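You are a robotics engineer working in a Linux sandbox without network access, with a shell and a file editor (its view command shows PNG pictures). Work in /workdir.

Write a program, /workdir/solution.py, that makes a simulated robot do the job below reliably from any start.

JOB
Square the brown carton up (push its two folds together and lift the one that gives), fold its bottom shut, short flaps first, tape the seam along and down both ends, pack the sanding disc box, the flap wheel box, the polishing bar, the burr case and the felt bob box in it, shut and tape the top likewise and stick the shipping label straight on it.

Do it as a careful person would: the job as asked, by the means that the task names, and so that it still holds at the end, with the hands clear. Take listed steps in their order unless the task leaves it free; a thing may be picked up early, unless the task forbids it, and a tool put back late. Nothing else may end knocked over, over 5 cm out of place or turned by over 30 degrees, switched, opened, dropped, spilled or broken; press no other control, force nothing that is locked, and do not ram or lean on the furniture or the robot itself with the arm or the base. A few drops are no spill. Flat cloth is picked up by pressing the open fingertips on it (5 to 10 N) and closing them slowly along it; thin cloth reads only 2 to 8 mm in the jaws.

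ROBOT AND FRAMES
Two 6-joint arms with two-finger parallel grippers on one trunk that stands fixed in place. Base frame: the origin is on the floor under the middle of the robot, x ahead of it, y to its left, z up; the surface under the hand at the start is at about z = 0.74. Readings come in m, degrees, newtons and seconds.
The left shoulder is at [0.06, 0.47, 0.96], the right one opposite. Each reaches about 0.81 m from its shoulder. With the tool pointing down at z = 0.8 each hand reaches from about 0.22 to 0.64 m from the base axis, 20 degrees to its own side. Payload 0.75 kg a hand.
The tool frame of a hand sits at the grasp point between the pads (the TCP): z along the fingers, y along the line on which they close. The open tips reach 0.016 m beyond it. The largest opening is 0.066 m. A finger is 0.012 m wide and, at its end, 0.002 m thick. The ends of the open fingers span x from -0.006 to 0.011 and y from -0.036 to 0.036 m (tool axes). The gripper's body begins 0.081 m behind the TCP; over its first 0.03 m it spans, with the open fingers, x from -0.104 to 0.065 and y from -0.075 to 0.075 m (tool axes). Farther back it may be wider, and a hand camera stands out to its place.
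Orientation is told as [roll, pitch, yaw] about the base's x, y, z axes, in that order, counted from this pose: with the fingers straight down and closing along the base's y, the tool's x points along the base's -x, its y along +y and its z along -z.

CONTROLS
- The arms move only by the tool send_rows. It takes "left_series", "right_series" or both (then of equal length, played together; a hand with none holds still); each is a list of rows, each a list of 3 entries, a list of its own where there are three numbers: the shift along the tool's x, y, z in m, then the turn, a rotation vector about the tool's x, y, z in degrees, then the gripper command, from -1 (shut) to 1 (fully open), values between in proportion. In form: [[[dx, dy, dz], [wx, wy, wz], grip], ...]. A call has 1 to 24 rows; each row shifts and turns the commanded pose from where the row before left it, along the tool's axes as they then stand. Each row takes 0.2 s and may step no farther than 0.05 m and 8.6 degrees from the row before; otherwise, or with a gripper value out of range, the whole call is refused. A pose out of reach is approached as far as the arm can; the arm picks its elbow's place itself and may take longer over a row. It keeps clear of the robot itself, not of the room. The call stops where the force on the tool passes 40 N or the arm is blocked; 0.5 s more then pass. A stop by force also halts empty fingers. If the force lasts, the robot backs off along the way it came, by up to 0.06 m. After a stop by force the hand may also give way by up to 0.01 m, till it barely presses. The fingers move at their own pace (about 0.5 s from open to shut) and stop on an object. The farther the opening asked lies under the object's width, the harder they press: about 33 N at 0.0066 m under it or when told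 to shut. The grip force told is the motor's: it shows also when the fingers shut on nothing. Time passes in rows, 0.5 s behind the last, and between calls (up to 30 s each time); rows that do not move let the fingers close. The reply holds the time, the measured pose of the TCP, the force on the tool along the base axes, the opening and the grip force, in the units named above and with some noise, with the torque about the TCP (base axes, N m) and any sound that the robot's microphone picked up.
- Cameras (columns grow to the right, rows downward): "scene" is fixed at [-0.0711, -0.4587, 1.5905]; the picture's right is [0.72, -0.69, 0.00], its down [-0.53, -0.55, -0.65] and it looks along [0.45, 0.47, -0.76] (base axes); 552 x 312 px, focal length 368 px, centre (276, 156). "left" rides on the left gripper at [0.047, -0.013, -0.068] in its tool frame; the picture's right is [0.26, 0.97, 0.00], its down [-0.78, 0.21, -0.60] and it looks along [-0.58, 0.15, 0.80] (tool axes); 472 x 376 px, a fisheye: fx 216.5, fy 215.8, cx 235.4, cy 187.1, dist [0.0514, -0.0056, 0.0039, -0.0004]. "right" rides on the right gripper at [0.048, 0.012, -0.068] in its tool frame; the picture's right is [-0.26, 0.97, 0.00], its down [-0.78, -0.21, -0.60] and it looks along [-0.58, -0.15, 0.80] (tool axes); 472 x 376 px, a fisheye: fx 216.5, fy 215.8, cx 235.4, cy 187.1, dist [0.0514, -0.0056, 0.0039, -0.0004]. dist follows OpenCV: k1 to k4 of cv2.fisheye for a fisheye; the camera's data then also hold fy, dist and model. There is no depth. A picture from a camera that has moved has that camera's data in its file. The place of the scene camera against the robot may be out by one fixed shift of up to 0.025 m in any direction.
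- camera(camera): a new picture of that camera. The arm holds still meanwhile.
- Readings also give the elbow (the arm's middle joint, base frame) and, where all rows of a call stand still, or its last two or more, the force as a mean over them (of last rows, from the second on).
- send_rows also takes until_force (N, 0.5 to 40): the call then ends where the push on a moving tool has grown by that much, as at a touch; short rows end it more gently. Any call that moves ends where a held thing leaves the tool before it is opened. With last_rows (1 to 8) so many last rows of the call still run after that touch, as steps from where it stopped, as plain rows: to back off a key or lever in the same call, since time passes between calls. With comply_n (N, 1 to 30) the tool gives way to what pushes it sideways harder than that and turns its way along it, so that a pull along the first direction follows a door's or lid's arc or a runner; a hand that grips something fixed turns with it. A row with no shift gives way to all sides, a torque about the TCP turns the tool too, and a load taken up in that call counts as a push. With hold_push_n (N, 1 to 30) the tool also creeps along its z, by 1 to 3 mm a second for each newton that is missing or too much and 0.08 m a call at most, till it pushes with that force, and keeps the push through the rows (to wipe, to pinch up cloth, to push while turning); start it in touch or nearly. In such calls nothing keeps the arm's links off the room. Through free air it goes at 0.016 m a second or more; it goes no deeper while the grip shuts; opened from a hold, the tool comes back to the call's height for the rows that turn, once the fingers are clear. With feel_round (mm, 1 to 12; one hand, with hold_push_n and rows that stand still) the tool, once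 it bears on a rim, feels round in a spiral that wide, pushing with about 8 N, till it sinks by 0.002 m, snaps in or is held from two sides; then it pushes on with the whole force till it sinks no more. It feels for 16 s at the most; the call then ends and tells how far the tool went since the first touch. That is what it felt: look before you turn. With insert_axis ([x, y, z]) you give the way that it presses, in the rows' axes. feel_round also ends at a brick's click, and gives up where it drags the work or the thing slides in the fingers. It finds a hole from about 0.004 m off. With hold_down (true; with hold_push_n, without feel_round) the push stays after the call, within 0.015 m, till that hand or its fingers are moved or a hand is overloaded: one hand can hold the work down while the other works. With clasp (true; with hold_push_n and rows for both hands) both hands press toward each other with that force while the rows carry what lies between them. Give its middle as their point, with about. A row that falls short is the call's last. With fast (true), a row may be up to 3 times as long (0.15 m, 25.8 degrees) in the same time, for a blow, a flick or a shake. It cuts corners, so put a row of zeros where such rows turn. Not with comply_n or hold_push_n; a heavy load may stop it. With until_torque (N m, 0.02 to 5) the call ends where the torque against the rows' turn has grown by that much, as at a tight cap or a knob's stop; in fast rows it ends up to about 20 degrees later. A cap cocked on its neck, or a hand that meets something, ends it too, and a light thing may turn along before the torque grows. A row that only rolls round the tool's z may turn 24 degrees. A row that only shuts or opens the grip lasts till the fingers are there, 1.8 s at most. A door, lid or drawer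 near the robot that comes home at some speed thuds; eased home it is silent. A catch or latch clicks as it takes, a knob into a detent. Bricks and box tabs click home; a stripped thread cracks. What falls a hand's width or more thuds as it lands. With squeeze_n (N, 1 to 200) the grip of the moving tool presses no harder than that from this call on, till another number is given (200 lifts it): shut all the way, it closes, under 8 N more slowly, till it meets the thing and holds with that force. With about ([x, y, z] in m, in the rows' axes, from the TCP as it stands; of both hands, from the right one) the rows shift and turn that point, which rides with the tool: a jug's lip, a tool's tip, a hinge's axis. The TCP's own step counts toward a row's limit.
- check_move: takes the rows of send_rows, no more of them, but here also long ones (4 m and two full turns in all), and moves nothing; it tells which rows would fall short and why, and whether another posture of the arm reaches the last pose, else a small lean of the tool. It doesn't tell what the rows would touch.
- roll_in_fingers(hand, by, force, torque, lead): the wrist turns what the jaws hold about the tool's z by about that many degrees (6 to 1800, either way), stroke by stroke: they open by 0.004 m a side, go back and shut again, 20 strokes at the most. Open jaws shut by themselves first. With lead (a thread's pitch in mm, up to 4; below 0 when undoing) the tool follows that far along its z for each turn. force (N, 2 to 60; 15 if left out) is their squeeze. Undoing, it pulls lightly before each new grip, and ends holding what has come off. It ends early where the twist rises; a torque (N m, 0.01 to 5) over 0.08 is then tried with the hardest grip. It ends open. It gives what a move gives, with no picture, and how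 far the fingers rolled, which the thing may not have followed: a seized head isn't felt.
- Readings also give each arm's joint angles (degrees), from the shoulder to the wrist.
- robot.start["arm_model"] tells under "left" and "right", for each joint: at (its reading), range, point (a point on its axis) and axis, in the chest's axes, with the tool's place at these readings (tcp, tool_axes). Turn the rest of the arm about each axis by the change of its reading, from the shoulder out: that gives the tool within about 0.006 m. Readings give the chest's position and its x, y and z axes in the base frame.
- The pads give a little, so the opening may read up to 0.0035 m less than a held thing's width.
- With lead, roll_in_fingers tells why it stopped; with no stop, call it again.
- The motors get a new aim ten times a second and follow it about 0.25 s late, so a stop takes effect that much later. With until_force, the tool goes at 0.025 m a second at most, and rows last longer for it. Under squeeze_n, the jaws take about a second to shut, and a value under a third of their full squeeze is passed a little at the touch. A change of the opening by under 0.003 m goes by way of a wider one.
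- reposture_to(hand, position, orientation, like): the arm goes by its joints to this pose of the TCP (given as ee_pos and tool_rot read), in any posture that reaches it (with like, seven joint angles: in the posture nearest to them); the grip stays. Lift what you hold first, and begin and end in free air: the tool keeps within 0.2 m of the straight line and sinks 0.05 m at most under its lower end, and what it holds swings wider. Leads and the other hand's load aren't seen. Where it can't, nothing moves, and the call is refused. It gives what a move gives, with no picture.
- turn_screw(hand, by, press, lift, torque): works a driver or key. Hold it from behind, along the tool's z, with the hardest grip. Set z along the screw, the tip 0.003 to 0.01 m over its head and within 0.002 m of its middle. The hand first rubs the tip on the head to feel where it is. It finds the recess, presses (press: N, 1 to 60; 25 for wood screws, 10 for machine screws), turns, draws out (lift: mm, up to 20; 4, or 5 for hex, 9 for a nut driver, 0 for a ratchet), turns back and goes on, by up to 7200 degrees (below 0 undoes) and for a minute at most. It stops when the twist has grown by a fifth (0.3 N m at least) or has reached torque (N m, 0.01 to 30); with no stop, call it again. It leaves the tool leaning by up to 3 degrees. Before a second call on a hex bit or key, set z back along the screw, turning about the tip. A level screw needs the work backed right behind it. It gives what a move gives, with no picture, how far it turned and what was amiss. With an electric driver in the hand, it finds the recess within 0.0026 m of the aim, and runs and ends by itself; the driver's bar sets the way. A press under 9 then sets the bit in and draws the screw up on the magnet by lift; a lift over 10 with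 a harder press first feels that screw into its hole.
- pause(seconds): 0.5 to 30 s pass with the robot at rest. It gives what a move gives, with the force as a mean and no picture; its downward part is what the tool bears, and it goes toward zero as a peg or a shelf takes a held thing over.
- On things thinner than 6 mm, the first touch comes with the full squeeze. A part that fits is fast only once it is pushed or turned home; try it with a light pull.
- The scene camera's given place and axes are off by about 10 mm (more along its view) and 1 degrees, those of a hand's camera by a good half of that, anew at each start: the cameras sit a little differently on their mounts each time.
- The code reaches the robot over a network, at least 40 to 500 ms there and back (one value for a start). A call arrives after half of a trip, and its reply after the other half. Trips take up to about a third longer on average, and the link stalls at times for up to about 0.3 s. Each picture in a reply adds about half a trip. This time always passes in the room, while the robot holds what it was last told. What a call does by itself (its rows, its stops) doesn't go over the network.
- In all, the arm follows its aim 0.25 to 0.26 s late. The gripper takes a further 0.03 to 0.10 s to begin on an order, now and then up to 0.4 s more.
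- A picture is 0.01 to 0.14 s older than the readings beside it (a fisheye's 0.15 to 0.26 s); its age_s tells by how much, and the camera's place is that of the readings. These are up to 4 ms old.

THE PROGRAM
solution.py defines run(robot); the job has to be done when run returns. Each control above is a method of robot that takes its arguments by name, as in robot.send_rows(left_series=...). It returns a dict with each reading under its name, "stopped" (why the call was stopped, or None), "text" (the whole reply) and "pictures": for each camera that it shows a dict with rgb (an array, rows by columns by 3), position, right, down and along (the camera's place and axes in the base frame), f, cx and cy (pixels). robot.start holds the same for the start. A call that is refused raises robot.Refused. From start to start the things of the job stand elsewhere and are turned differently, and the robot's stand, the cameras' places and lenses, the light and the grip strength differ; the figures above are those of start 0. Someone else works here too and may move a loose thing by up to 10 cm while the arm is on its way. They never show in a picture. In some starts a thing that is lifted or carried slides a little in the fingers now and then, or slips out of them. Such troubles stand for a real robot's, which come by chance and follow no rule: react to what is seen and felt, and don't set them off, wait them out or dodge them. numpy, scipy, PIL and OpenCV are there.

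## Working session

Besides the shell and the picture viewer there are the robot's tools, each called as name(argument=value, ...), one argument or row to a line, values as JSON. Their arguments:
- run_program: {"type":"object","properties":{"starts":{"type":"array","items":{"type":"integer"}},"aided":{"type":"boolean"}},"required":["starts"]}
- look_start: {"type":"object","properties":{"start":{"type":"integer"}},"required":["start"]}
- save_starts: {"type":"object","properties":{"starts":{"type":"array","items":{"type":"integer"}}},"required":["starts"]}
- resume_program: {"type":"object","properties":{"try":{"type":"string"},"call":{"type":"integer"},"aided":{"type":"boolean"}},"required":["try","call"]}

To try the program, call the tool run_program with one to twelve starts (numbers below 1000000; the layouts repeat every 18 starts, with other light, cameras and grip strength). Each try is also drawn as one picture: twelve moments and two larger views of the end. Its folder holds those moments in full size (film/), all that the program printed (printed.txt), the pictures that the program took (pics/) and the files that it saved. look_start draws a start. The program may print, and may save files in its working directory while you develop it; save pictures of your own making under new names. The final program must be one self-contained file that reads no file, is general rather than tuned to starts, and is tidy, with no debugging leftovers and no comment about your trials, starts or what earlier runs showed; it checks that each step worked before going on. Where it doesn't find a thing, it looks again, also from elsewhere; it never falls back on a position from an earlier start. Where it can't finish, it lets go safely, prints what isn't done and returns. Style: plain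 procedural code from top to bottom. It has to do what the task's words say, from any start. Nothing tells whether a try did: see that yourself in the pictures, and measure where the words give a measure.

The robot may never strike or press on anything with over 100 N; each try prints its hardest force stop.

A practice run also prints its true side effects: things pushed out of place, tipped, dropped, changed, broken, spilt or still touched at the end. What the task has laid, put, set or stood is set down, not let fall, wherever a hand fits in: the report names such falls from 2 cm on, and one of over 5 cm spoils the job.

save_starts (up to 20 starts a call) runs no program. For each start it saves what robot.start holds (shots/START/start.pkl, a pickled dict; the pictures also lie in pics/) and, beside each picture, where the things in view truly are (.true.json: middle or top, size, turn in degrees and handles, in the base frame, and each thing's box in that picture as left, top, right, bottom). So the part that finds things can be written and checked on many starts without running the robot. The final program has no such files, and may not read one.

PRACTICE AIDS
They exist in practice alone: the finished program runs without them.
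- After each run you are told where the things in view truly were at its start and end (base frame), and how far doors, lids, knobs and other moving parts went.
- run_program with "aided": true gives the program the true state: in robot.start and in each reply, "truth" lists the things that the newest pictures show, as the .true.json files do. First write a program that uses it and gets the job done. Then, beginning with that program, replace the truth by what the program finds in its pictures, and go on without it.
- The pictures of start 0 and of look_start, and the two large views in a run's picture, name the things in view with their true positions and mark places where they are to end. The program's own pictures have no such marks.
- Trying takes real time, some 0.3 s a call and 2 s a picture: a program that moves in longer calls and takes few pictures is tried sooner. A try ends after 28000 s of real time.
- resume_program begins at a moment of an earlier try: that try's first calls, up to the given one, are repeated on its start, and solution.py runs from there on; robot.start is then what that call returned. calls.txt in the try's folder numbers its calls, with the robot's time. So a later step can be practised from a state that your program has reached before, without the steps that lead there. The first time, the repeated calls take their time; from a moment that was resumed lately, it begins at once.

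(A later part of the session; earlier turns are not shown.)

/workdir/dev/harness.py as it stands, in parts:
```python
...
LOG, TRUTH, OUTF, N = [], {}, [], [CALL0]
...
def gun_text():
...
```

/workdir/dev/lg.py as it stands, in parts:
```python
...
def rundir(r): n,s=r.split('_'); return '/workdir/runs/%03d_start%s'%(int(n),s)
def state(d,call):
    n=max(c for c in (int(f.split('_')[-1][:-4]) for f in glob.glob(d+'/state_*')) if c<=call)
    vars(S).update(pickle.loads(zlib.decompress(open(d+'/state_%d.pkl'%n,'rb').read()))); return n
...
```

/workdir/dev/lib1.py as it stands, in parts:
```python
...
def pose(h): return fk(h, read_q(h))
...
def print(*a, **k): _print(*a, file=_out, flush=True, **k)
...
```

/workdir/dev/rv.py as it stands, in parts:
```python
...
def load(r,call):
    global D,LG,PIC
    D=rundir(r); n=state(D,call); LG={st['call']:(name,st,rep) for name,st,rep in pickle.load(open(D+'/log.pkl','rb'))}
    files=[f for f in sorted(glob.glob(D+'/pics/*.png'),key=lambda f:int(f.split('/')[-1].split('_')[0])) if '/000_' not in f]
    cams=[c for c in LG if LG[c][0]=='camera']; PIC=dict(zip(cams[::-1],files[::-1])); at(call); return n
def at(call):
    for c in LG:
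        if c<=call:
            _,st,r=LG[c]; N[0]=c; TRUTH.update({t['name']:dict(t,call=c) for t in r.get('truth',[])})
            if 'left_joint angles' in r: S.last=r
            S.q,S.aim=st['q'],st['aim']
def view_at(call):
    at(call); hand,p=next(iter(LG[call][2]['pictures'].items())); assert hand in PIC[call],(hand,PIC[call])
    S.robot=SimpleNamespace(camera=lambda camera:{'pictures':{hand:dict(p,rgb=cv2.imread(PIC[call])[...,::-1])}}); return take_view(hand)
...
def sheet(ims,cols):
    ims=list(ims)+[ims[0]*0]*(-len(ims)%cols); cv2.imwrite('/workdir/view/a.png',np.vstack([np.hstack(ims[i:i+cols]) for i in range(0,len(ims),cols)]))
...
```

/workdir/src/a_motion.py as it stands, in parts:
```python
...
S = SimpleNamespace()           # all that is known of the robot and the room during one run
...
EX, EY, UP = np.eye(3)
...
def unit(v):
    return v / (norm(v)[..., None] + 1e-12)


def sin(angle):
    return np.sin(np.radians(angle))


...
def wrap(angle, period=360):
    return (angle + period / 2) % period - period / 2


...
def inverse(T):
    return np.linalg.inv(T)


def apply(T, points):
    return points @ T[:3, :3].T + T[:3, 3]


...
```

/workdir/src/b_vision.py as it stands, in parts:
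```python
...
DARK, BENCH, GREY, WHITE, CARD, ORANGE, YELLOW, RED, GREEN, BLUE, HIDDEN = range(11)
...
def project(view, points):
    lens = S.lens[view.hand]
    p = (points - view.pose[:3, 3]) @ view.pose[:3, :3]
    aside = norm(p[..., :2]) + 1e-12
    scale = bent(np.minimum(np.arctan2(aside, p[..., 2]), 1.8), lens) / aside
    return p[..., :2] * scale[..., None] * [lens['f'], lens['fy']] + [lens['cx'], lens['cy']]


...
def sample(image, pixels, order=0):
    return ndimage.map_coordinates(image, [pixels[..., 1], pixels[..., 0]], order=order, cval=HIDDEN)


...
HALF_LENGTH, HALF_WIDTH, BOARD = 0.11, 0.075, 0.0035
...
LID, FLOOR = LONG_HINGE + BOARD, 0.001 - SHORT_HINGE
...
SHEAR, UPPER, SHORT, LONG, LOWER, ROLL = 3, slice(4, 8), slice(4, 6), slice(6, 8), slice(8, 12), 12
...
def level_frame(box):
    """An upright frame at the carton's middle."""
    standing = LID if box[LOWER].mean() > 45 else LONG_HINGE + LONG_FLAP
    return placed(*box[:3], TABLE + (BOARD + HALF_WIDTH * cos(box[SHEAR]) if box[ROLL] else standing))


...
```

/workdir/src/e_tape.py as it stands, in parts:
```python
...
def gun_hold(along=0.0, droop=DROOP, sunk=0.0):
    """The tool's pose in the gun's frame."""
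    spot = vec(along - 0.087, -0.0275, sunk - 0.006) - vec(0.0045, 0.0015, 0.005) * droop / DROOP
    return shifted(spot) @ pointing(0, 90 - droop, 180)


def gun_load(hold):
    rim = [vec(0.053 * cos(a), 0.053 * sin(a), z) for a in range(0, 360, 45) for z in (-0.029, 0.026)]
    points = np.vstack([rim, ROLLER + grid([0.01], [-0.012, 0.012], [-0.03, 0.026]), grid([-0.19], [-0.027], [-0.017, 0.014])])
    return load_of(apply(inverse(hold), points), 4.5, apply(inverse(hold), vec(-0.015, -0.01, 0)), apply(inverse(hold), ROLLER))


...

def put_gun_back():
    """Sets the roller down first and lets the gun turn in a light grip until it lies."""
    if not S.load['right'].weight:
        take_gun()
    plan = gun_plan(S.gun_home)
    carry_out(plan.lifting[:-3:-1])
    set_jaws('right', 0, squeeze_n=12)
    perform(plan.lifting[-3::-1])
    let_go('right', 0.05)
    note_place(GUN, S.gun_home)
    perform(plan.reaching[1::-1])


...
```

```bash
cd /workdir && for s in 1 3 4 5 6 7 9 10 13 15; do echo "== $s"; egrep "  hold |lay_tape l|does not sit|put_gun_back.*\|  roller" runs/053_start$s/out.txt | sed -E 's/ t[0-9]+ +/ /; s/l err.* r err/r/; s/\| \(.*\] +roller/roller/; s/ meas\[.*lead/ lead/; s/ +/ /g; s/TROUBLE.*/BAD/; s/ r err.* w/ w/; s/ r\[.* w/ w/; s/ M\[.*//; s/put_gun_back/put/; s/(hold.*|put.*) roller.*droop/\1 droop/' | head -9 | cut -c1-110; done
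```

```text
== 1
182 hold [-6. -0. -2.] 48.8 droop+0.9 pry+1.2 c[7 2 0]
185 lay_tape w21.7 | roller[142 7 16] lead -6 tilt 1 droop+0.5 pry+0.5 c[ 2 1 -7]
193 lay_tape w21.8 roller[-180 -3 112] lead 9 tilt 1 droop+0.9 pry-1.6 c[ 6 -2 0]
197 put w21.7 | droop+0.5 pry-0.3 c[11 2 5]
434 hold [-5. -0. -2.] 48.8 droop+0.7 pry+0.9 c[4 2 0]
437 lay_tape w21.7 | roller[142 4 20] lead -6 tilt 0 droop+0.4 pry+0.2 c[ 0 -1 -7]
445 lay_tape w21.8 roller[-182 2 112] lead 9 tilt 1 droop+1.0 pry-1.3 c[ 5 -2 0]
449 put w21.7 | droop+1.0 pry-0.7 c[9 2 4]
== 3
181 hold [-3. -0. -2.] 50.1 droop+1.9 pry-0.0 c[ 2 0 -3]
184 lay_tape w21.8 | roller[140 -1 16] lead -6 tilt 1 droop+1.7 pry-0.2 c[ 2 -2 -4]
194 put w21.8 | droop+1.6 pry-0.2 c[ 2 0 -3]
229 hold [-2. -0. -4.] 48.1 droop-0.2 pry-0.2 c[ 1 -1 2]
232 lay_tape w21.5 | roller[140 2 16] lead -6 tilt 1 droop+0.1 pry+0.0 c[ 2 -1 1]
240 lay_tape w21.8 roller[-186 -1 110] lead 7 tilt 1 droop-0.9 pry-3.1 c[ 5 -5 2]
244 put w21.8 | droop-0.7 pry-2.7 c[ 5 -3 3]
== 4
170 hold [ 2. 0. -4.] 46.5 droop-1.0 pry+0.7 c[-1 0 5]
173 lay_tape w21.8 | roller[140 6 14] lead -5 tilt 0 droop-1.1 pry+0.5 c[-1 -1 2]
181 lay_tape w22.5 roller[-199 -38 114] lead 4 tilt 10 droop-12.4 pry-6.2 c[-3 -8 15]
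185 put w21.8 | droop-1.8 pry-2.7 c[ 3 -2 7]
215 hold [ 1. 0. -5.] 46.5 droop-1.5 pry+1.2 c[ 1 -1 5]
218 lay_tape w21.8 | roller[144 1 16] lead -5 tilt 0 droop-1.4 pry+0.7 c[0 1 3]
226 lay_tape w22.5 roller[-191 -6 106] lead 5 tilt 2 droop-2.2 pry-5.6 c[ 3 -4 7]
230 put w22.3 | droop-1.8 pry-5.0 c[ 6 -5 7]
438 BAD
== 5
177 hold [ 6. -0. -1.] 48.1 droop+0.6 pry-0.4 c[-2 0 -1]
180 lay_tape w21.8 | roller[139 -1 7] lead -5 tilt -1 droop+1.0 pry+0.7 c[ 2 -3 0]
188 lay_tape w22.6 roller[-201 -6 98] lead 5 tilt 0 droop-0.5 pry-5.2 c[ 10 -12 4]
192 put w22.6 | droop-1.4 pry-6.1 c[ 7 -8 3]
220 hold [ 6. 0. -3.] 46.9 droop-0.8 pry-0.2 c[-5 0 3]
223 lay_tape w21.6 | roller[137 -3 7] lead -6 tilt 0 droop-0.2 pry+0.1 c[ 0 -4 4]
231 lay_tape w22.4 roller[-198 -27 100] lead 5 tilt 5 droop-7.6 pry-4.5 c[ 7 -12 15]
235 put w22.1 | droop-3.0 pry-5.4 c[ 4 -8 7]
== 6
232 hold [-2. 0. -3.] 47.3 droop-0.8 pry+0.5 c[2 2 3]
235 lay_tape w21.5 | roller[139 -6 10] lead -6 tilt 1 droop-1.2 pry+0.3 c[ 4 -2 4]
243 lay_tape w22.2 roller[-197 -4 108] lead 4 tilt 2 droop-1.6 pry-5.4 c[ 7 -7 4]
247 put w22.2 | droop-0.9 pry-4.9 c[ 6 -5 3]
484 hold [-1. 0. -4.] 47.5 droop-0.8 pry+1.3 c[0 1 2]
487 lay_tape w21.5 | roller[141 0 13] lead -6 tilt 1 droop-0.9 pry+0.4 c[ 2 -1 3]
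495 lay_tape w22.2 roller[-191 -19 109] lead 5 tilt 4 droop-5.7 pry-4.6 c[ 6 -7 9]
499 put w21.8 | droop-1.9 pry-4.8 c[ 8 -6 5]
== 7
254 hold [-1. -0. -1.] 48.9 droop+0.9 pry+1.1 c[-2 3 -1]
257 lay_tape w21.6 | roller[137 -1 10] lead -6 tilt 0 droop+0.6 pry-0.1 c[ 7 -4 -1]
267 put w21.6 | droop+0.1 pry+1.1 c[7 2 1]
302 hold [ 1. -0. -0.] 50.0 droop+1.6 pry+0.3 c[-4 2 -3]
305 lay_tape w21.6 | roller[139 10 9] lead -5 tilt -1 droop+3.6 pry+0.9 c[ 4 -4 -10]
313 lay_tape w22.8 roller[-196 4 103] lead 5 tilt -1 droop+3.5 pry-4.4 c[ 9 -9 -8]
318 put w21.8 | droop+3.1 pry+0.5 c[ 8 2 -13]
573 BAD
580 put w21.6 | droop-1.3 pry+0.4 c[ -1 0 -26]
== 9
195 hold [-0. -0. -3.] 48.3 droop+0.3 pry+1.0 c[-1 2 2]
198 lay_tape w21.8 | roller[143 0 16] lead -5 tilt 1 droop-0.4 pry+0.8 c[-1 -1 0]
206 lay_tape w22.7 roller[-192 -4 113] lead 5 tilt 2 droop-0.6 pry-4.4 c[ 2 -5 2]
210 put w22.7 | droop-0.3 pry-4.3 c[ 3 -2 3]
234 hold [-1. -0. -3.] 47.8 droop-0.3 pry+0.7 c[1 2 2]
237 lay_tape w21.8 | roller[139 -1 14] lead -6 tilt 1 droop-0.6 pry+0.2 c[-1 -2 0]
245 lay_tape w22.4 roller[-196 -20 114] lead 4 tilt 5 droop-5.6 pry-5.8 c[ 1 -7 9]
249 put w22.4 | droop-2.2 pry-4.6 c[ 4 -3 7]
== 10
176 hold [ 0. -0. 0.] 50.0 droop+2.1 pry+0.9 c[ 1 2 -4]
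179 lay_tape w21.6 | roller[139 2 14] lead -6 tilt 1 droop+2.6 pry+0.1 c[ 1 -3 -7]
187 lay_tape w23.2 roller[-200 -3 103] lead 4 tilt 1 droop+2.0 pry-6.3 c[ 8 -9 -3]
191 put w23.2 | droop+1.9 pry-5.5 c[ 8 -5 -2]
437 hold [-1. -0. -0.] 49.7 droop+1.4 pry+0.8 c[ 4 1 -2]
440 lay_tape w21.6 | roller[141 2 13] lead -6 tilt 0 droop+1.4 pry+0.1 c[ 2 -1 -5]
448 lay_tape w23.2 roller[-201 -4 107] lead 4 tilt 1 droop+1.7 pry-6.3 c[ 8 -8 -2]
452 put w23.2 | droop+1.7 pry-5.7 c[10 -6 1]
== 13
171 BAD
178 put w21.8 | droop+0.8 pry+0.0 c[ 1 -1 -2]
197 BAD
204 put w21.8 | droop+1.0 pry-0.2 c[ 2 -1 -2]
223 BAD
230 put w21.8 | droop+0.8 pry+0.7 c[ 0 0 -2]
249 BAD
260 put w21.7 | droop+0.2 pry+0.2 c[0 0 1]
282 BAD
== 15
202 hold [-8. -0. -1.] 49.8 droop+2.2 pry+0.1 c[ 6 0 -3]
205 lay_tape w21.7 | roller[139 -2 14] lead -6 tilt 1 droop+1.2 pry-0.1 c[ 5 -1 -3]
226 put w21.7 | droop+2.7 pry-0.1 c[ 6 0 -5]
254 hold [-6. -0. -2.] 49.9 droop+1.6 pry+0.2 c[ 6 0 -1]
257 lay_tape w21.7 | roller[140 -3 15] lead -6 tilt 1 droop+1.1 pry-0.3 c[ 4 -1 -3]
266 put w21.7 | droop+1.7 pry+0.2 c[ 3 0 -1]
294 hold [-5. -0. -2.] 49.7 droop+1.8 pry+0.3 c[ 4 -1 -2]
297 lay_tape w21.7 | roller[139 -1 16] lead -6 tilt 1 droop+0.7 pry-0.2 c[ 4 -1 -2]
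306 put w21.7 | droop+1.5 pry+0.2 c[ 3 -1 -2]
```

```bash
cd /workdir && cat > dev/unwrap.py <<'E'
def unwrap(views,sc=1.0):
    """the carton's ends and top, unrolled, each spot from the view that faces it best"""
    T=level_frame(S.box); s=np.arange(-.21,.21,.001/sc); y=np.arange(.08,-.08,-.001/sc); E=HALF_LENGTH+BOARD
    Y,Sx=np.meshgrid(y,s,indexing='ij'); P=np.stack([np.clip(Sx,-E,E)+Y*sin(S.box[3]),Y,LID-np.maximum(0,abs(Sx)-E)],-1)
    Nn=np.where((abs(Sx)>E)[...,None],np.sign(Sx)[...,None]*EX,UP); best=np.zeros(Y.shape)+.1; im=np.zeros(Y.shape+(3,))
    for v in views:
        px=project(v,apply(T,P)); f=(unit(apply(inverse(T),v.pose[:3,3])-P)*Nn).sum(-1)*(sample(v.kind,px)!=HIDDEN); m=f>best
        im[m]=np.stack([sample(v.rgb[...,c],px,1) for c in range(3)],-1)[m]; best=np.maximum(best,f)
    im[abs(Sx)>E]*=1.5
    return np.ascontiguousarray(im.clip(0,255).astype(np.uint8)[...,::-1])
def tapes(run,starts,cols=3,sc=1.0):
    ims=[]
    for s in starts:
        for l in open(rundir('%d_%d'%(run,s))+'/out.txt'):
            if 'TAPED' in l:
                c=int(l.split()[0]); n=load('%d_%d'%(run,s),c)
                if S.box[LONG].min()<70: continue
                im=unwrap([view_at(k) for k in sorted(PIC) if n-2<=k<=c and 'scene' not in PIC[k]],sc); cv2.putText(im,'%d:%d %s'%(s,c,l.split()[-1]),(3,14),0,.5,(0,255,255),1); ims.append(np.pad(im,((2,2),(2,2),(0,0))))
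    sheet(ims,cols)
E
python dev/rv.py dev/unwrap.py "tapes(53,[1,3,4,5,6,7,9,10,15])"
```

```text
(no output)
```

View /workdir/view/a.png

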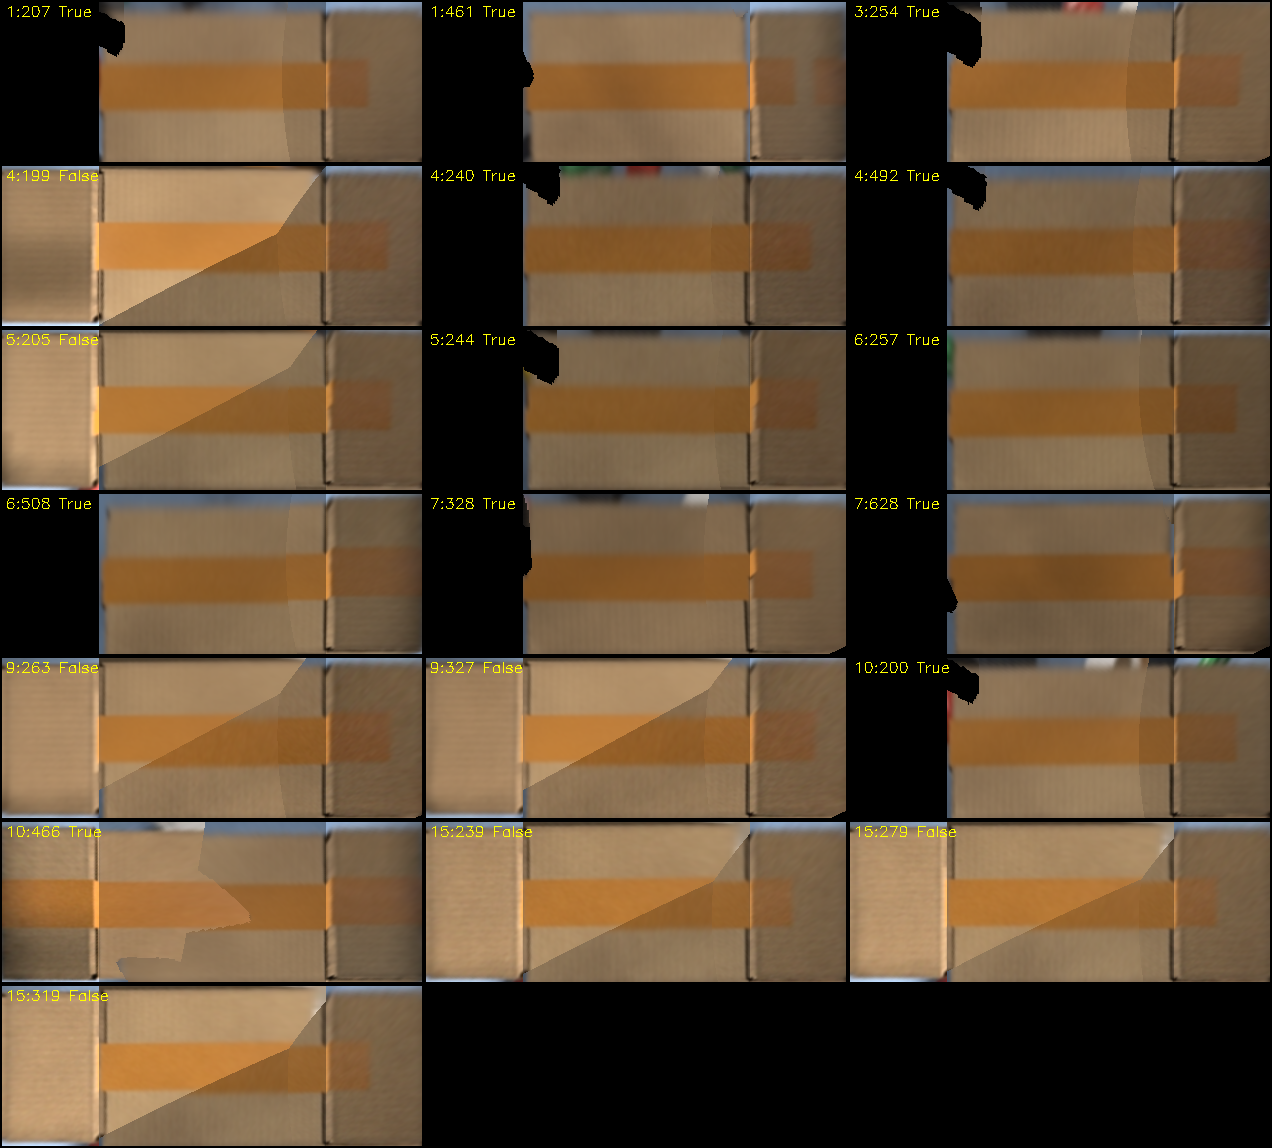

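```bash
cd /workdir && cat > dev/v3.py <<'E'
for s in [1,3,4,5,6,7,9,10,15]:
    load('53_%d'%s,100); cs=[c for c in LG if 'lay_tape' in LG[c][1]['who'] and 'work' in LG[c][1]['who'] and 'perform' in LG[c][1]['who'] and 'shift_carton' not in LG[c][1]['who'] and 't' in LG[c][2]]
    for g in np.split(cs,np.flatnonzero(np.diff(cs)>1)+1):
        state(D,g[0]); R=level_frame(S.box)[:3,:3].T; o=[]
        for c in g[1:]:
            r=LG[c][2]; h=str(r.get('heard') or ''); o.append('%d%s'%(h.count('rip'),'s'*h.count('snap')))
        t=''
        for k in (1,6):
          if len(g)>k:
            at(g[k]); S.load['right']=gun_load(gun_hold()); x=gun_text().replace('  ',' ').replace('[ ','['); t+=' | '+x[6:x.index(' meas')]+x[x.index(' lead')+5:x.index(' c[')].replace('tilt ','t').replace('droop','d').replace('pry','p')+' M%.1f F%.0f'%((R@S.last['right_ft_torque'])[1],(R@S.last['right_ft_force'])[0])
        print(s,g[0],'g%.0f'%S.last['right_grasp_force'],''.join(o),t)
E
python dev/rv.py dev/v3.py; python dev/lg.py 53_15 210 213 r | cut -c1-150;  python dev/lg.py 53_3 184 186| cut -c1-150; python dev/lg.py 53_7 257 259| cut -c1-150
```

```text
1 185 g33 22123110s  | [127  8 43] -4 t0 d+0.6 p+6.7 M-0.8 F-1 | [-126  -6  20] 58 t1 d+0.9 p-5.7 M1.0 F-12
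1 437 g33 2112212s0s  | [125  8 37] -5 t1 d+0.8 p+6.2 M-1.0 F5 | [-126 -10  29] 60 t1 d-0.9 p-3.6 M0.9 F-9
3 184 g32 0  | [115  2 41] -7 t1 d+1.6 p+3.8 M-0.8 F-0
3 232 g33 22122100s  | [127  1 36] -4 t1 d-0.6 p+6.6 M-1.0 F0 | [-127 -10  21] 58 t1 d-3.1 p-6.0 M0.9 F-11
4 173 g33 22223000s  | [123  4 36] -5 t1 d-1.2 p+5.9 M-0.8 F-0 | [-135 -34  20] 57 t1 d-10.4 p-6.6 M1.1 F-13
4 218 g33 22223110s  | [127  5 37] -5 t1 d-1.5 p+5.4 M-1.0 F1 | [-123  -9  18] 58 t3 d-2.4 p-5.8 M1.0 F-12
4 470 g33 22123100s  | [125  2 30] -5 t1 d+0.3 p+6.3 M-1.0 F6 | [-127 -19  21] 59 t1 d-3.9 p-4.6 M1.2 F-12
5 180 g21 13123000s  | [127  2 27] -3 t1 d+0.3 p+8.6 M-0.8 F0 | [-129 -28  2] 56 t-2 d-7.2 p-8.2 M0.9 F-5
5 223 g22 1312320s0  | [128 -2 26] -2 t1 d-1.6 p+8.5 M-0.9 F-0 | [-129 -32  2] 56 t-2 d-8.2 p-8.1 M0.9 F-10
6 235 g33 22223110s  | [126  2 37] -4 t1 d-0.4 p+6.3 M-1.0 F2 | [-127  -8  21] 58 t3 d-2.2 p-5.7 M1.0 F-13
6 487 g33 22123110s  | [127 -1 33] -4 t1 d-0.9 p+6.7 M-1.0 F6 | [-127  -9  18] 57 t0 d-2.5 p-6.4 M1.1 F-13
7 257 g29 0  | [113 -5 33] -7 t2 d-0.1 p+4.3 M-0.7 F3
7 305 g29 13224110s  | [127 10 31] -3 t-1 d+3.7 p+7.2 M-1.0 F-2 | [-126  -3  20] 60 t0 d+1.1 p-3.7 M1.0 F-12
7 604 g29 22123100s  | [127  1 31] -3 t1 d+1.0 p+7.9 M-0.9 F5 | [-129 -26  19] 59 t1 d-6.0 p-5.0 M0.9 F-14
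9 198 g21 00000000  | [127  2 38] -3 t1 d-0.1 p+7.7 M-0.8 F-1 | [-129 -40  26] 58 t3 d-12.1 p-6.3 M0.6 F-12
9 237 g21 21122000s  | [127  0 36] -3 t2 d-1.1 p+7.8 M-0.8 F-1 | [-127 -26  21] 57 t0 d-6.5 p-7.0 M0.9 F-8
10 179 g23 22123110s  | [126  8 33] -4 t0 d+2.6 p+6.8 M-0.9 F0 | [-126  -6  15] 58 t1 d+1.8 p-6.0 M1.1 F-14
10 440 g23 2112212s0s  | [126  3 33] -4 t1 d+1.9 p+7.1 M-1.0 F5 | [-125  -6  17] 58 t1 d+2.3 p-6.1 M1.0 F-12
15 205 g32 2212200  | [125 -2 42] -5 t1 d+0.6 p+5.5 M-1.1 F-0 | [-118  -1  56] 64 t1 d+0.9 p-0.8 M0.5 F-4
15 257 g0  
15 297 g0  
210 654.8 lay_tape r err[-1  0  3] F[-1 -9 -8] w21.7 [ 85.  26.  51. -33.  72.  15.] [-0.   0.1 -0.7  0.4  0.5 -0.4] [[0.248, 0.065, 1.082], -31.0, 89
211 660.2 lay_tape r err[ 5 -1 13] F[-5 -1 -2] w21.7 [103.  58.  27. -69.  89.  13.] [-0.2  0.  -1.6 -1.6  0.6 -4. ] [[0.162, 0.112, 1.027], -28.0, 89
212 664.7 lay_tape r err[ -46   28 -146] F[ 0 -2 -3] w21.7 [ 91.  34.  40. -37.  78.  17.] [  8.9  18.2   0.7 -20.1   3.4   4.6] [[0.168, 0.107, 0.953
213 666.9 wait r err[ 0  0 -1] F[ 0 -1 -4] w21.7 [100.  52.  41. -57.  82.  22.] [0.  0.1 0.  0.  0.  0.1] [[0.168, 0.107, 0.952], -35.0, 84] 
184 551.6 lay_tape l err[ 1  0 -1] F[ 1 -1  3] w65.9 r err[ 0 -1  1] F[ 1  0 -2] w21.8 | (376.0 -41.5 864) yaw -32.7 tilt 90 wall 89.9 b[87? 87 52 52]
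185 557.3 lay_tape l err[ -6   6 -30] F[-2 -1 10] w65.5 r err[-7  8 -2] F[-4 -6 -8] w22.2 | (387.0 -13.0 864) yaw -41.3 tilt 90 wall 89.5 b[87? 114 80
186 559.6 wait l err[ -6   6 -30] F[ 0  0 10] w65.5 r err[-7  8 -2] F[-4 -6 -6] w22.2 | (387.0 -13.0 864) yaw -41.3 tilt 90 wall 89.5 b[87? 114 80 45]
257 685.0 lay_tape l err[ 0  1 -1] F[1 0 2] w66.0 r err[ 1 -1  3] F[ 1  0 -3] w21.6 | (377.5 -50.0 864) yaw -36.9 tilt 90 wall 89.9 b[87 87 52 52] t[0
258 690.7 lay_tape l err[ -5   7 -31] F[ 0 -2 10] w65.5 r err[-8  6 -2] F[ 2 -3 -8] w22.1 | (376.0 -32.0 864) yaw -46.6 tilt 90 wall 88.0 b[89 114 80 
259 692.8 wait l err[ -5   7 -31] F[-1 -2 10] w65.5 r err[-7  7 -1] F[ 2 -4 -8] w22.1 | (376.0 -32.0 864) yaw -47.0 tilt 90 wall 88.0 b[89 114 80 45] 
```

```bash
cd /workdir && cat dev/map.py; cat > dev/v3.py <<'E'
for s,cs in {1:[191,443],3:[238],4:[179,224,476],5:[186,229],6:[241,493],7:[311,610],9:[204,243],10:[185,446]}.items():
    load('53_%d'%s,100)
    for c in cs:
        o=[]
        for k in (c-6,c-5,c-4,c-2,c-1,c):
            at(k); g=TRUTH['red tape gun']; o.append('%d/%d'%(wrap(g['yaw']-TRUTH['brown carton']['yaw'],90),90-g['tilt']))
        print(s,c,*o)
import pickle; print([ (j['range']) for j in pickle.load(open('/workdir/shots/0/start.pkl','rb'))['arm_model']['right']['joints']])
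E
python dev/rv.py dev/v3.py; python dev/lg.py 53_9 198 205 g | cut -c1-150; python - <<'E'
import glob,json
for d in sorted(glob.glob('/workdir/runs/0[234]*'))[:34]:
    r=[f.split('/')[-1][:-10] for f in sorted(glob.glob(d+'/pics/*_right.png'))]
    if 1<len(r)<9: print(d[-11:],*r,end='; ')
E
```

```text
import sys; ARG=sys.argv[1:]; sys.argv=['x']; __name__='m'
exec(open('/workdir/dev/mock.py').read())
r=R(); r.start=pickle.load(open('/workdir/shots/0/start.pkl','rb')); begin(r); del S.blocks['unseen']; S.blocks['wall']=[wall_at(.615)]
def show(name,jobs,z,yaws,at=None):
    print(name,'z',z,'(rows x .50..0.32, cols y .12..-.09)'); print('     '+''.join('%-10d'%y for y in yaws))
    for x in np.arange(.5,.31,-.03):
        print('%.2f '%x+'  '.join(''.join('.' if c>=10 else '%d'%c for c in [min(strain(t,blocks_but(),placed(x,y,yaw,TABLE+z),l) for t,l in jobs) for y in np.arange(.12,-.1,-.03)]) for yaw in yaws))
    for a in at or []:
        print(a,' '.join('%s=%.2f'%(n,v) for v,n in explain(jobs[0][0],blocks_but(),jobs[0][1],placed(*a,TABLE+z))[:5] if v<.8))
HI,LO=.1238,.052
for a in ARG: exec(a)
1 191 6/1 5/0 -34/1 -10/2 -2/1 -2/1
1 443 4/0 11/1 37/2 -17/2 -5/2 -5/1
3 238 7/1 16/1 42/2 -13/2 -5/2 -4/1
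4 179 0/0 8/1 -10/1 -5/1 -2/2 -12/1
4 224 3/0 9/1 -8/1 -2/1 -3/3 -3/3
4 476 1/0 8/1 -28/1 -8/1 -3/1 -6/1
5 186 -6/-1 19/1 -30/1 -7/1 -6/2 -9/-2
5 229 0/0 31/1 -30/0 -6/1 -6/3 -9/-2
6 241 15/1 14/1 -19/1 -10/2 -5/3 -4/3
6 493 8/1 13/1 -30/2 -10/2 -3/2 -3/0
7 311 -14/-1 -13/-1 34/-2 11/-1 0/0 -2/0
7 610 0/0 14/1 -31/2 -11/2 -5/2 -10/1
9 204 8/1 17/1 39/2 -29/4 -21/7 -20/3
9 243 13/1 30/2 -41/2 -15/2 -8/4 -9/0
10 185 5/1 1/0 6/0 2/0 -3/2 -1/1
10 446 4/0 14/1 -26/1 -7/1 -2/1 -2/1
198 556.8 lay_tape roller[143   0  16] meas[142   0  16] aim[143   6  27] lead -5 tilt 1 droop-0.4 pry+0.8 c[-1 -1  0] M[-0.  -0.1 -0.1] [ 1.  1. -1.]
199 562.3 lay_tape roller[127   2  38] meas[104   2  44] aim[86 12 65] lead -3 tilt 1 droop-0.1 pry+7.7 c[-4  5  0] M[-0.   0.3  0.8] [-5. -6. -9.] 0.
200 567.6 lay_tape roller[76 -5 62] meas[77 -2 63] aim[75 -3 74] lead 2 tilt 2 droop-0.8 pry+0.3 c[ 1 -2  1] M[-0.1 -0.2 -0.1] [6. 4. 9.] 0.0218 
201 573.0 lay_tape roller[42 -9 62] meas[42 -3 62] aim[41 -3 73] lead 5 tilt 3 droop-1.9 pry+0.3 c[-1 -1  2] M[ 0.   0.  -0.2] [4. 5. 6.] 0.0218 
202 578.4 lay_tape roller[-21 -11  63] meas[-19  -4  62] aim[-24  -5  70] lead 7 tilt 4 droop-2.0 pry-0.2 c[ 0 -2  2] M[-0.   0.2 -0. ] [3. 1. 4.] 0.0
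203 584.0 lay_tape roller[-116  -17   68] meas[-114    0   65] aim[-113    5   79] lead 23 tilt 7 droop-4.9 pry+0.2 c[-2 -2  5] M[-0.   0.2 -0.2] [-0.
204 589.4 lay_tape roller[-129  -40   26] meas[-108   -1   39] aim[-96   3  81] lead 58 tilt 3 droop-12.1 pry-6.3 c[-3 -7 13] M[ 0.1 -0.1 -0.6] [-5. 1
205 594.8 lay_tape roller[-179   -6   63] meas[-163   -1   67] aim[-160    7  105] lead 18 tilt 2 droop-0.9 pry-4.6 c[ 2 -5  3] M[ 0.1 -0.  -0.1] [ 0.
020_start13 152 157 160; 021_start13 156 165; /028_start0 000 016 019; /028_start1 000 016 019; 028_start13 000 016 019; /028_start2 000 016 019; /028_start3 000 016 019; /028_start6 000 016 019; 041_start13 245 248 250 252 254; 042_start13 257 275; Traceback (most recent call last):
  File "/workdir/dev/rv.py", line 29, in <module>
    for a in _A: exec(open(a).read() if a.endswith('.py') else a)
                 ~~~~^^^^^^^^^^^^^^^^^^^^^^^^^^^^^^^^^^^^^^^^^^^^
  File "<string>", line 8, in <module>
KeyError: 'joints'
```

```bash
cd /workdir && wc -l src/*.py && cat view/mock.txt | cut -c1-200 | head -60
```

```text
  566 src/a_motion.py
  299 src/b_vision.py
  313 src/c_survey.py
  286 src/d_carton.py
  176 src/e_tape.py
  118 src/f_pack.py
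  112 src/g_label.py
 1870 total
== 0 [  0.432  -0.004 -77.84 ] edge 0.31
  squaring the carton up [  0.4    -0.045 -94.528] sim 76 cpu 5
  turning it bottom up [  0.417   0.095 -79.804] sim 119 cpu 16
  taping the bottom [  0.412  -0.067 -32.815] sim 356 cpu 14
  turning it top up [  0.367   0.001 -87.722] sim 428 cpu 59
  folding the long top flaps [  0.439   0.083 -77.626] sim 760 cpu 15
  taping the top [  0.415  -0.062 -33.422] sim 902 cpu 15
 total sim 973 pics 61 cpu 171
== 3 [  0.338  -0.017 -73.034] edge 0.21
  squaring the carton up [  0.328  -0.01  -90.077] sim 86 cpu 5
  turning it bottom up [  0.362   0.07  -90.041] sim 125 cpu 18
  taping the bottom [  0.361  -0.069 -34.162] sim 363 cpu 10
  turning it top up [  0.352   0.002 -90.017] sim 431 cpu 65
  folding the long top flaps [  0.44    0.087 -78.546] sim 761 cpu 13
  taping the top [  0.427  -0.012 -32.598] sim 911 cpu 15
 total sim 986 pics 61 cpu 173
== 6 [   0.342    0.066 -100.886] edge 0.22
  squaring the carton up [  0.349  -0.003 -94.216] sim 80 cpu 5
  turning it bottom up [  0.373   0.067 -88.462] sim 120 cpu 11
  taping the bottom [  0.376  -0.064 -33.908] sim 352 cpu 12
  turning it top up [  0.355   0.002 -89.388] sim 432 cpu 43
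  folding the long top flaps [  0.439   0.092 -77.556] sim 784 cpu 6
  taping the top [  0.411  -0.024 -30.753] sim 922 cpu 9
 total sim 994 pics 61 cpu 117
== 4 [  0.356  -0.01  -88.761] edge 0.26
  squaring the carton up [  0.357  -0.035 -88.761] sim 63 cpu 1
  turning it bottom up [  0.385   0.073 -88.584] sim 102 cpu 16
   take_gun r.q6(-167)@10/11=0.06
   put_gun_back r.q6(-167)@0/2=0.06
  taping the bottom [  0.383  -0.078 -33.283] sim 345 cpu 16
  turning it top up [  0.355   0.001 -89.928] sim 429 cpu 51
  folding the long top flaps [  0.44    0.09  -79.695] sim 774 cpu 5
   take_gun r.q6(-167)@10/11=0.06
   put_gun_back r.q6(-167)@0/2=0.06
  taping the top [  0.371  -0.077 -38.101] sim 918 cpu 8
 total sim 991 pics 59 cpu 124
== 8 [  0.468  -0.01  -90.31 ] edge 0.31
  squaring the carton up [  0.425  -0.071 -97.985] sim 77 cpu 3
  turning it bottom up [  0.415   0.088 -77.937] sim 118 cpu 15
  taping the bottom [  0.405  -0.092 -31.169] sim 349 cpu 9
  turning it top up [  0.364   0.001 -90.06 ] sim 421 cpu 110
  folding the long top flaps [  0.441   0.091 -77.676] sim 764 cpu 20
  taping the top [  0.419  -0.089 -30.252] sim 910 cpu 13
 total sim 983 pics 61 cpu 284
== 9 [   0.406    0.095 -116.98 ] edge 0.22
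  squaring the carton up [  0.314   0.037 -90.036] sim 83 cpu 5
  turning it bottom up [  0.36    0.064 -87.85 ] sim 123 cpu 13
  taping the bottom [  0.345  -0.01  -28.392] sim 362 cpu 10
  turning it top up [  0.347   0.005 -90.007] sim 445 cpu 220
  folding the long top flaps [  0.44    0.092 -80.127] sim 788 cpu 57
   move_carton l.robot@13/16=0.03
  taping the top [  0.375   0.024 -27.602] sim 938 cpu 22
 total sim 1010 pics 61 cpu 399
== 10 [  0.345   0.025 -90.   ] edge 0.17
  squaring the carton up [  0.345   0.    -90.   ] sim 74 cpu 1
  turning it bottom up [  0.359   0.055 -88.897] sim 110 cpu 62
  taping the bottom [  0.359  -0.046 -34.241] sim 351 cpu 36
  turning it top up [  0.359   0.001 -84.253] sim 430 cpu 72
   pack_item l.q5(106)@0/6=0.12
  folding the long top flaps [  0.437   0.086 -74.233] sim 770 cpu 20
```

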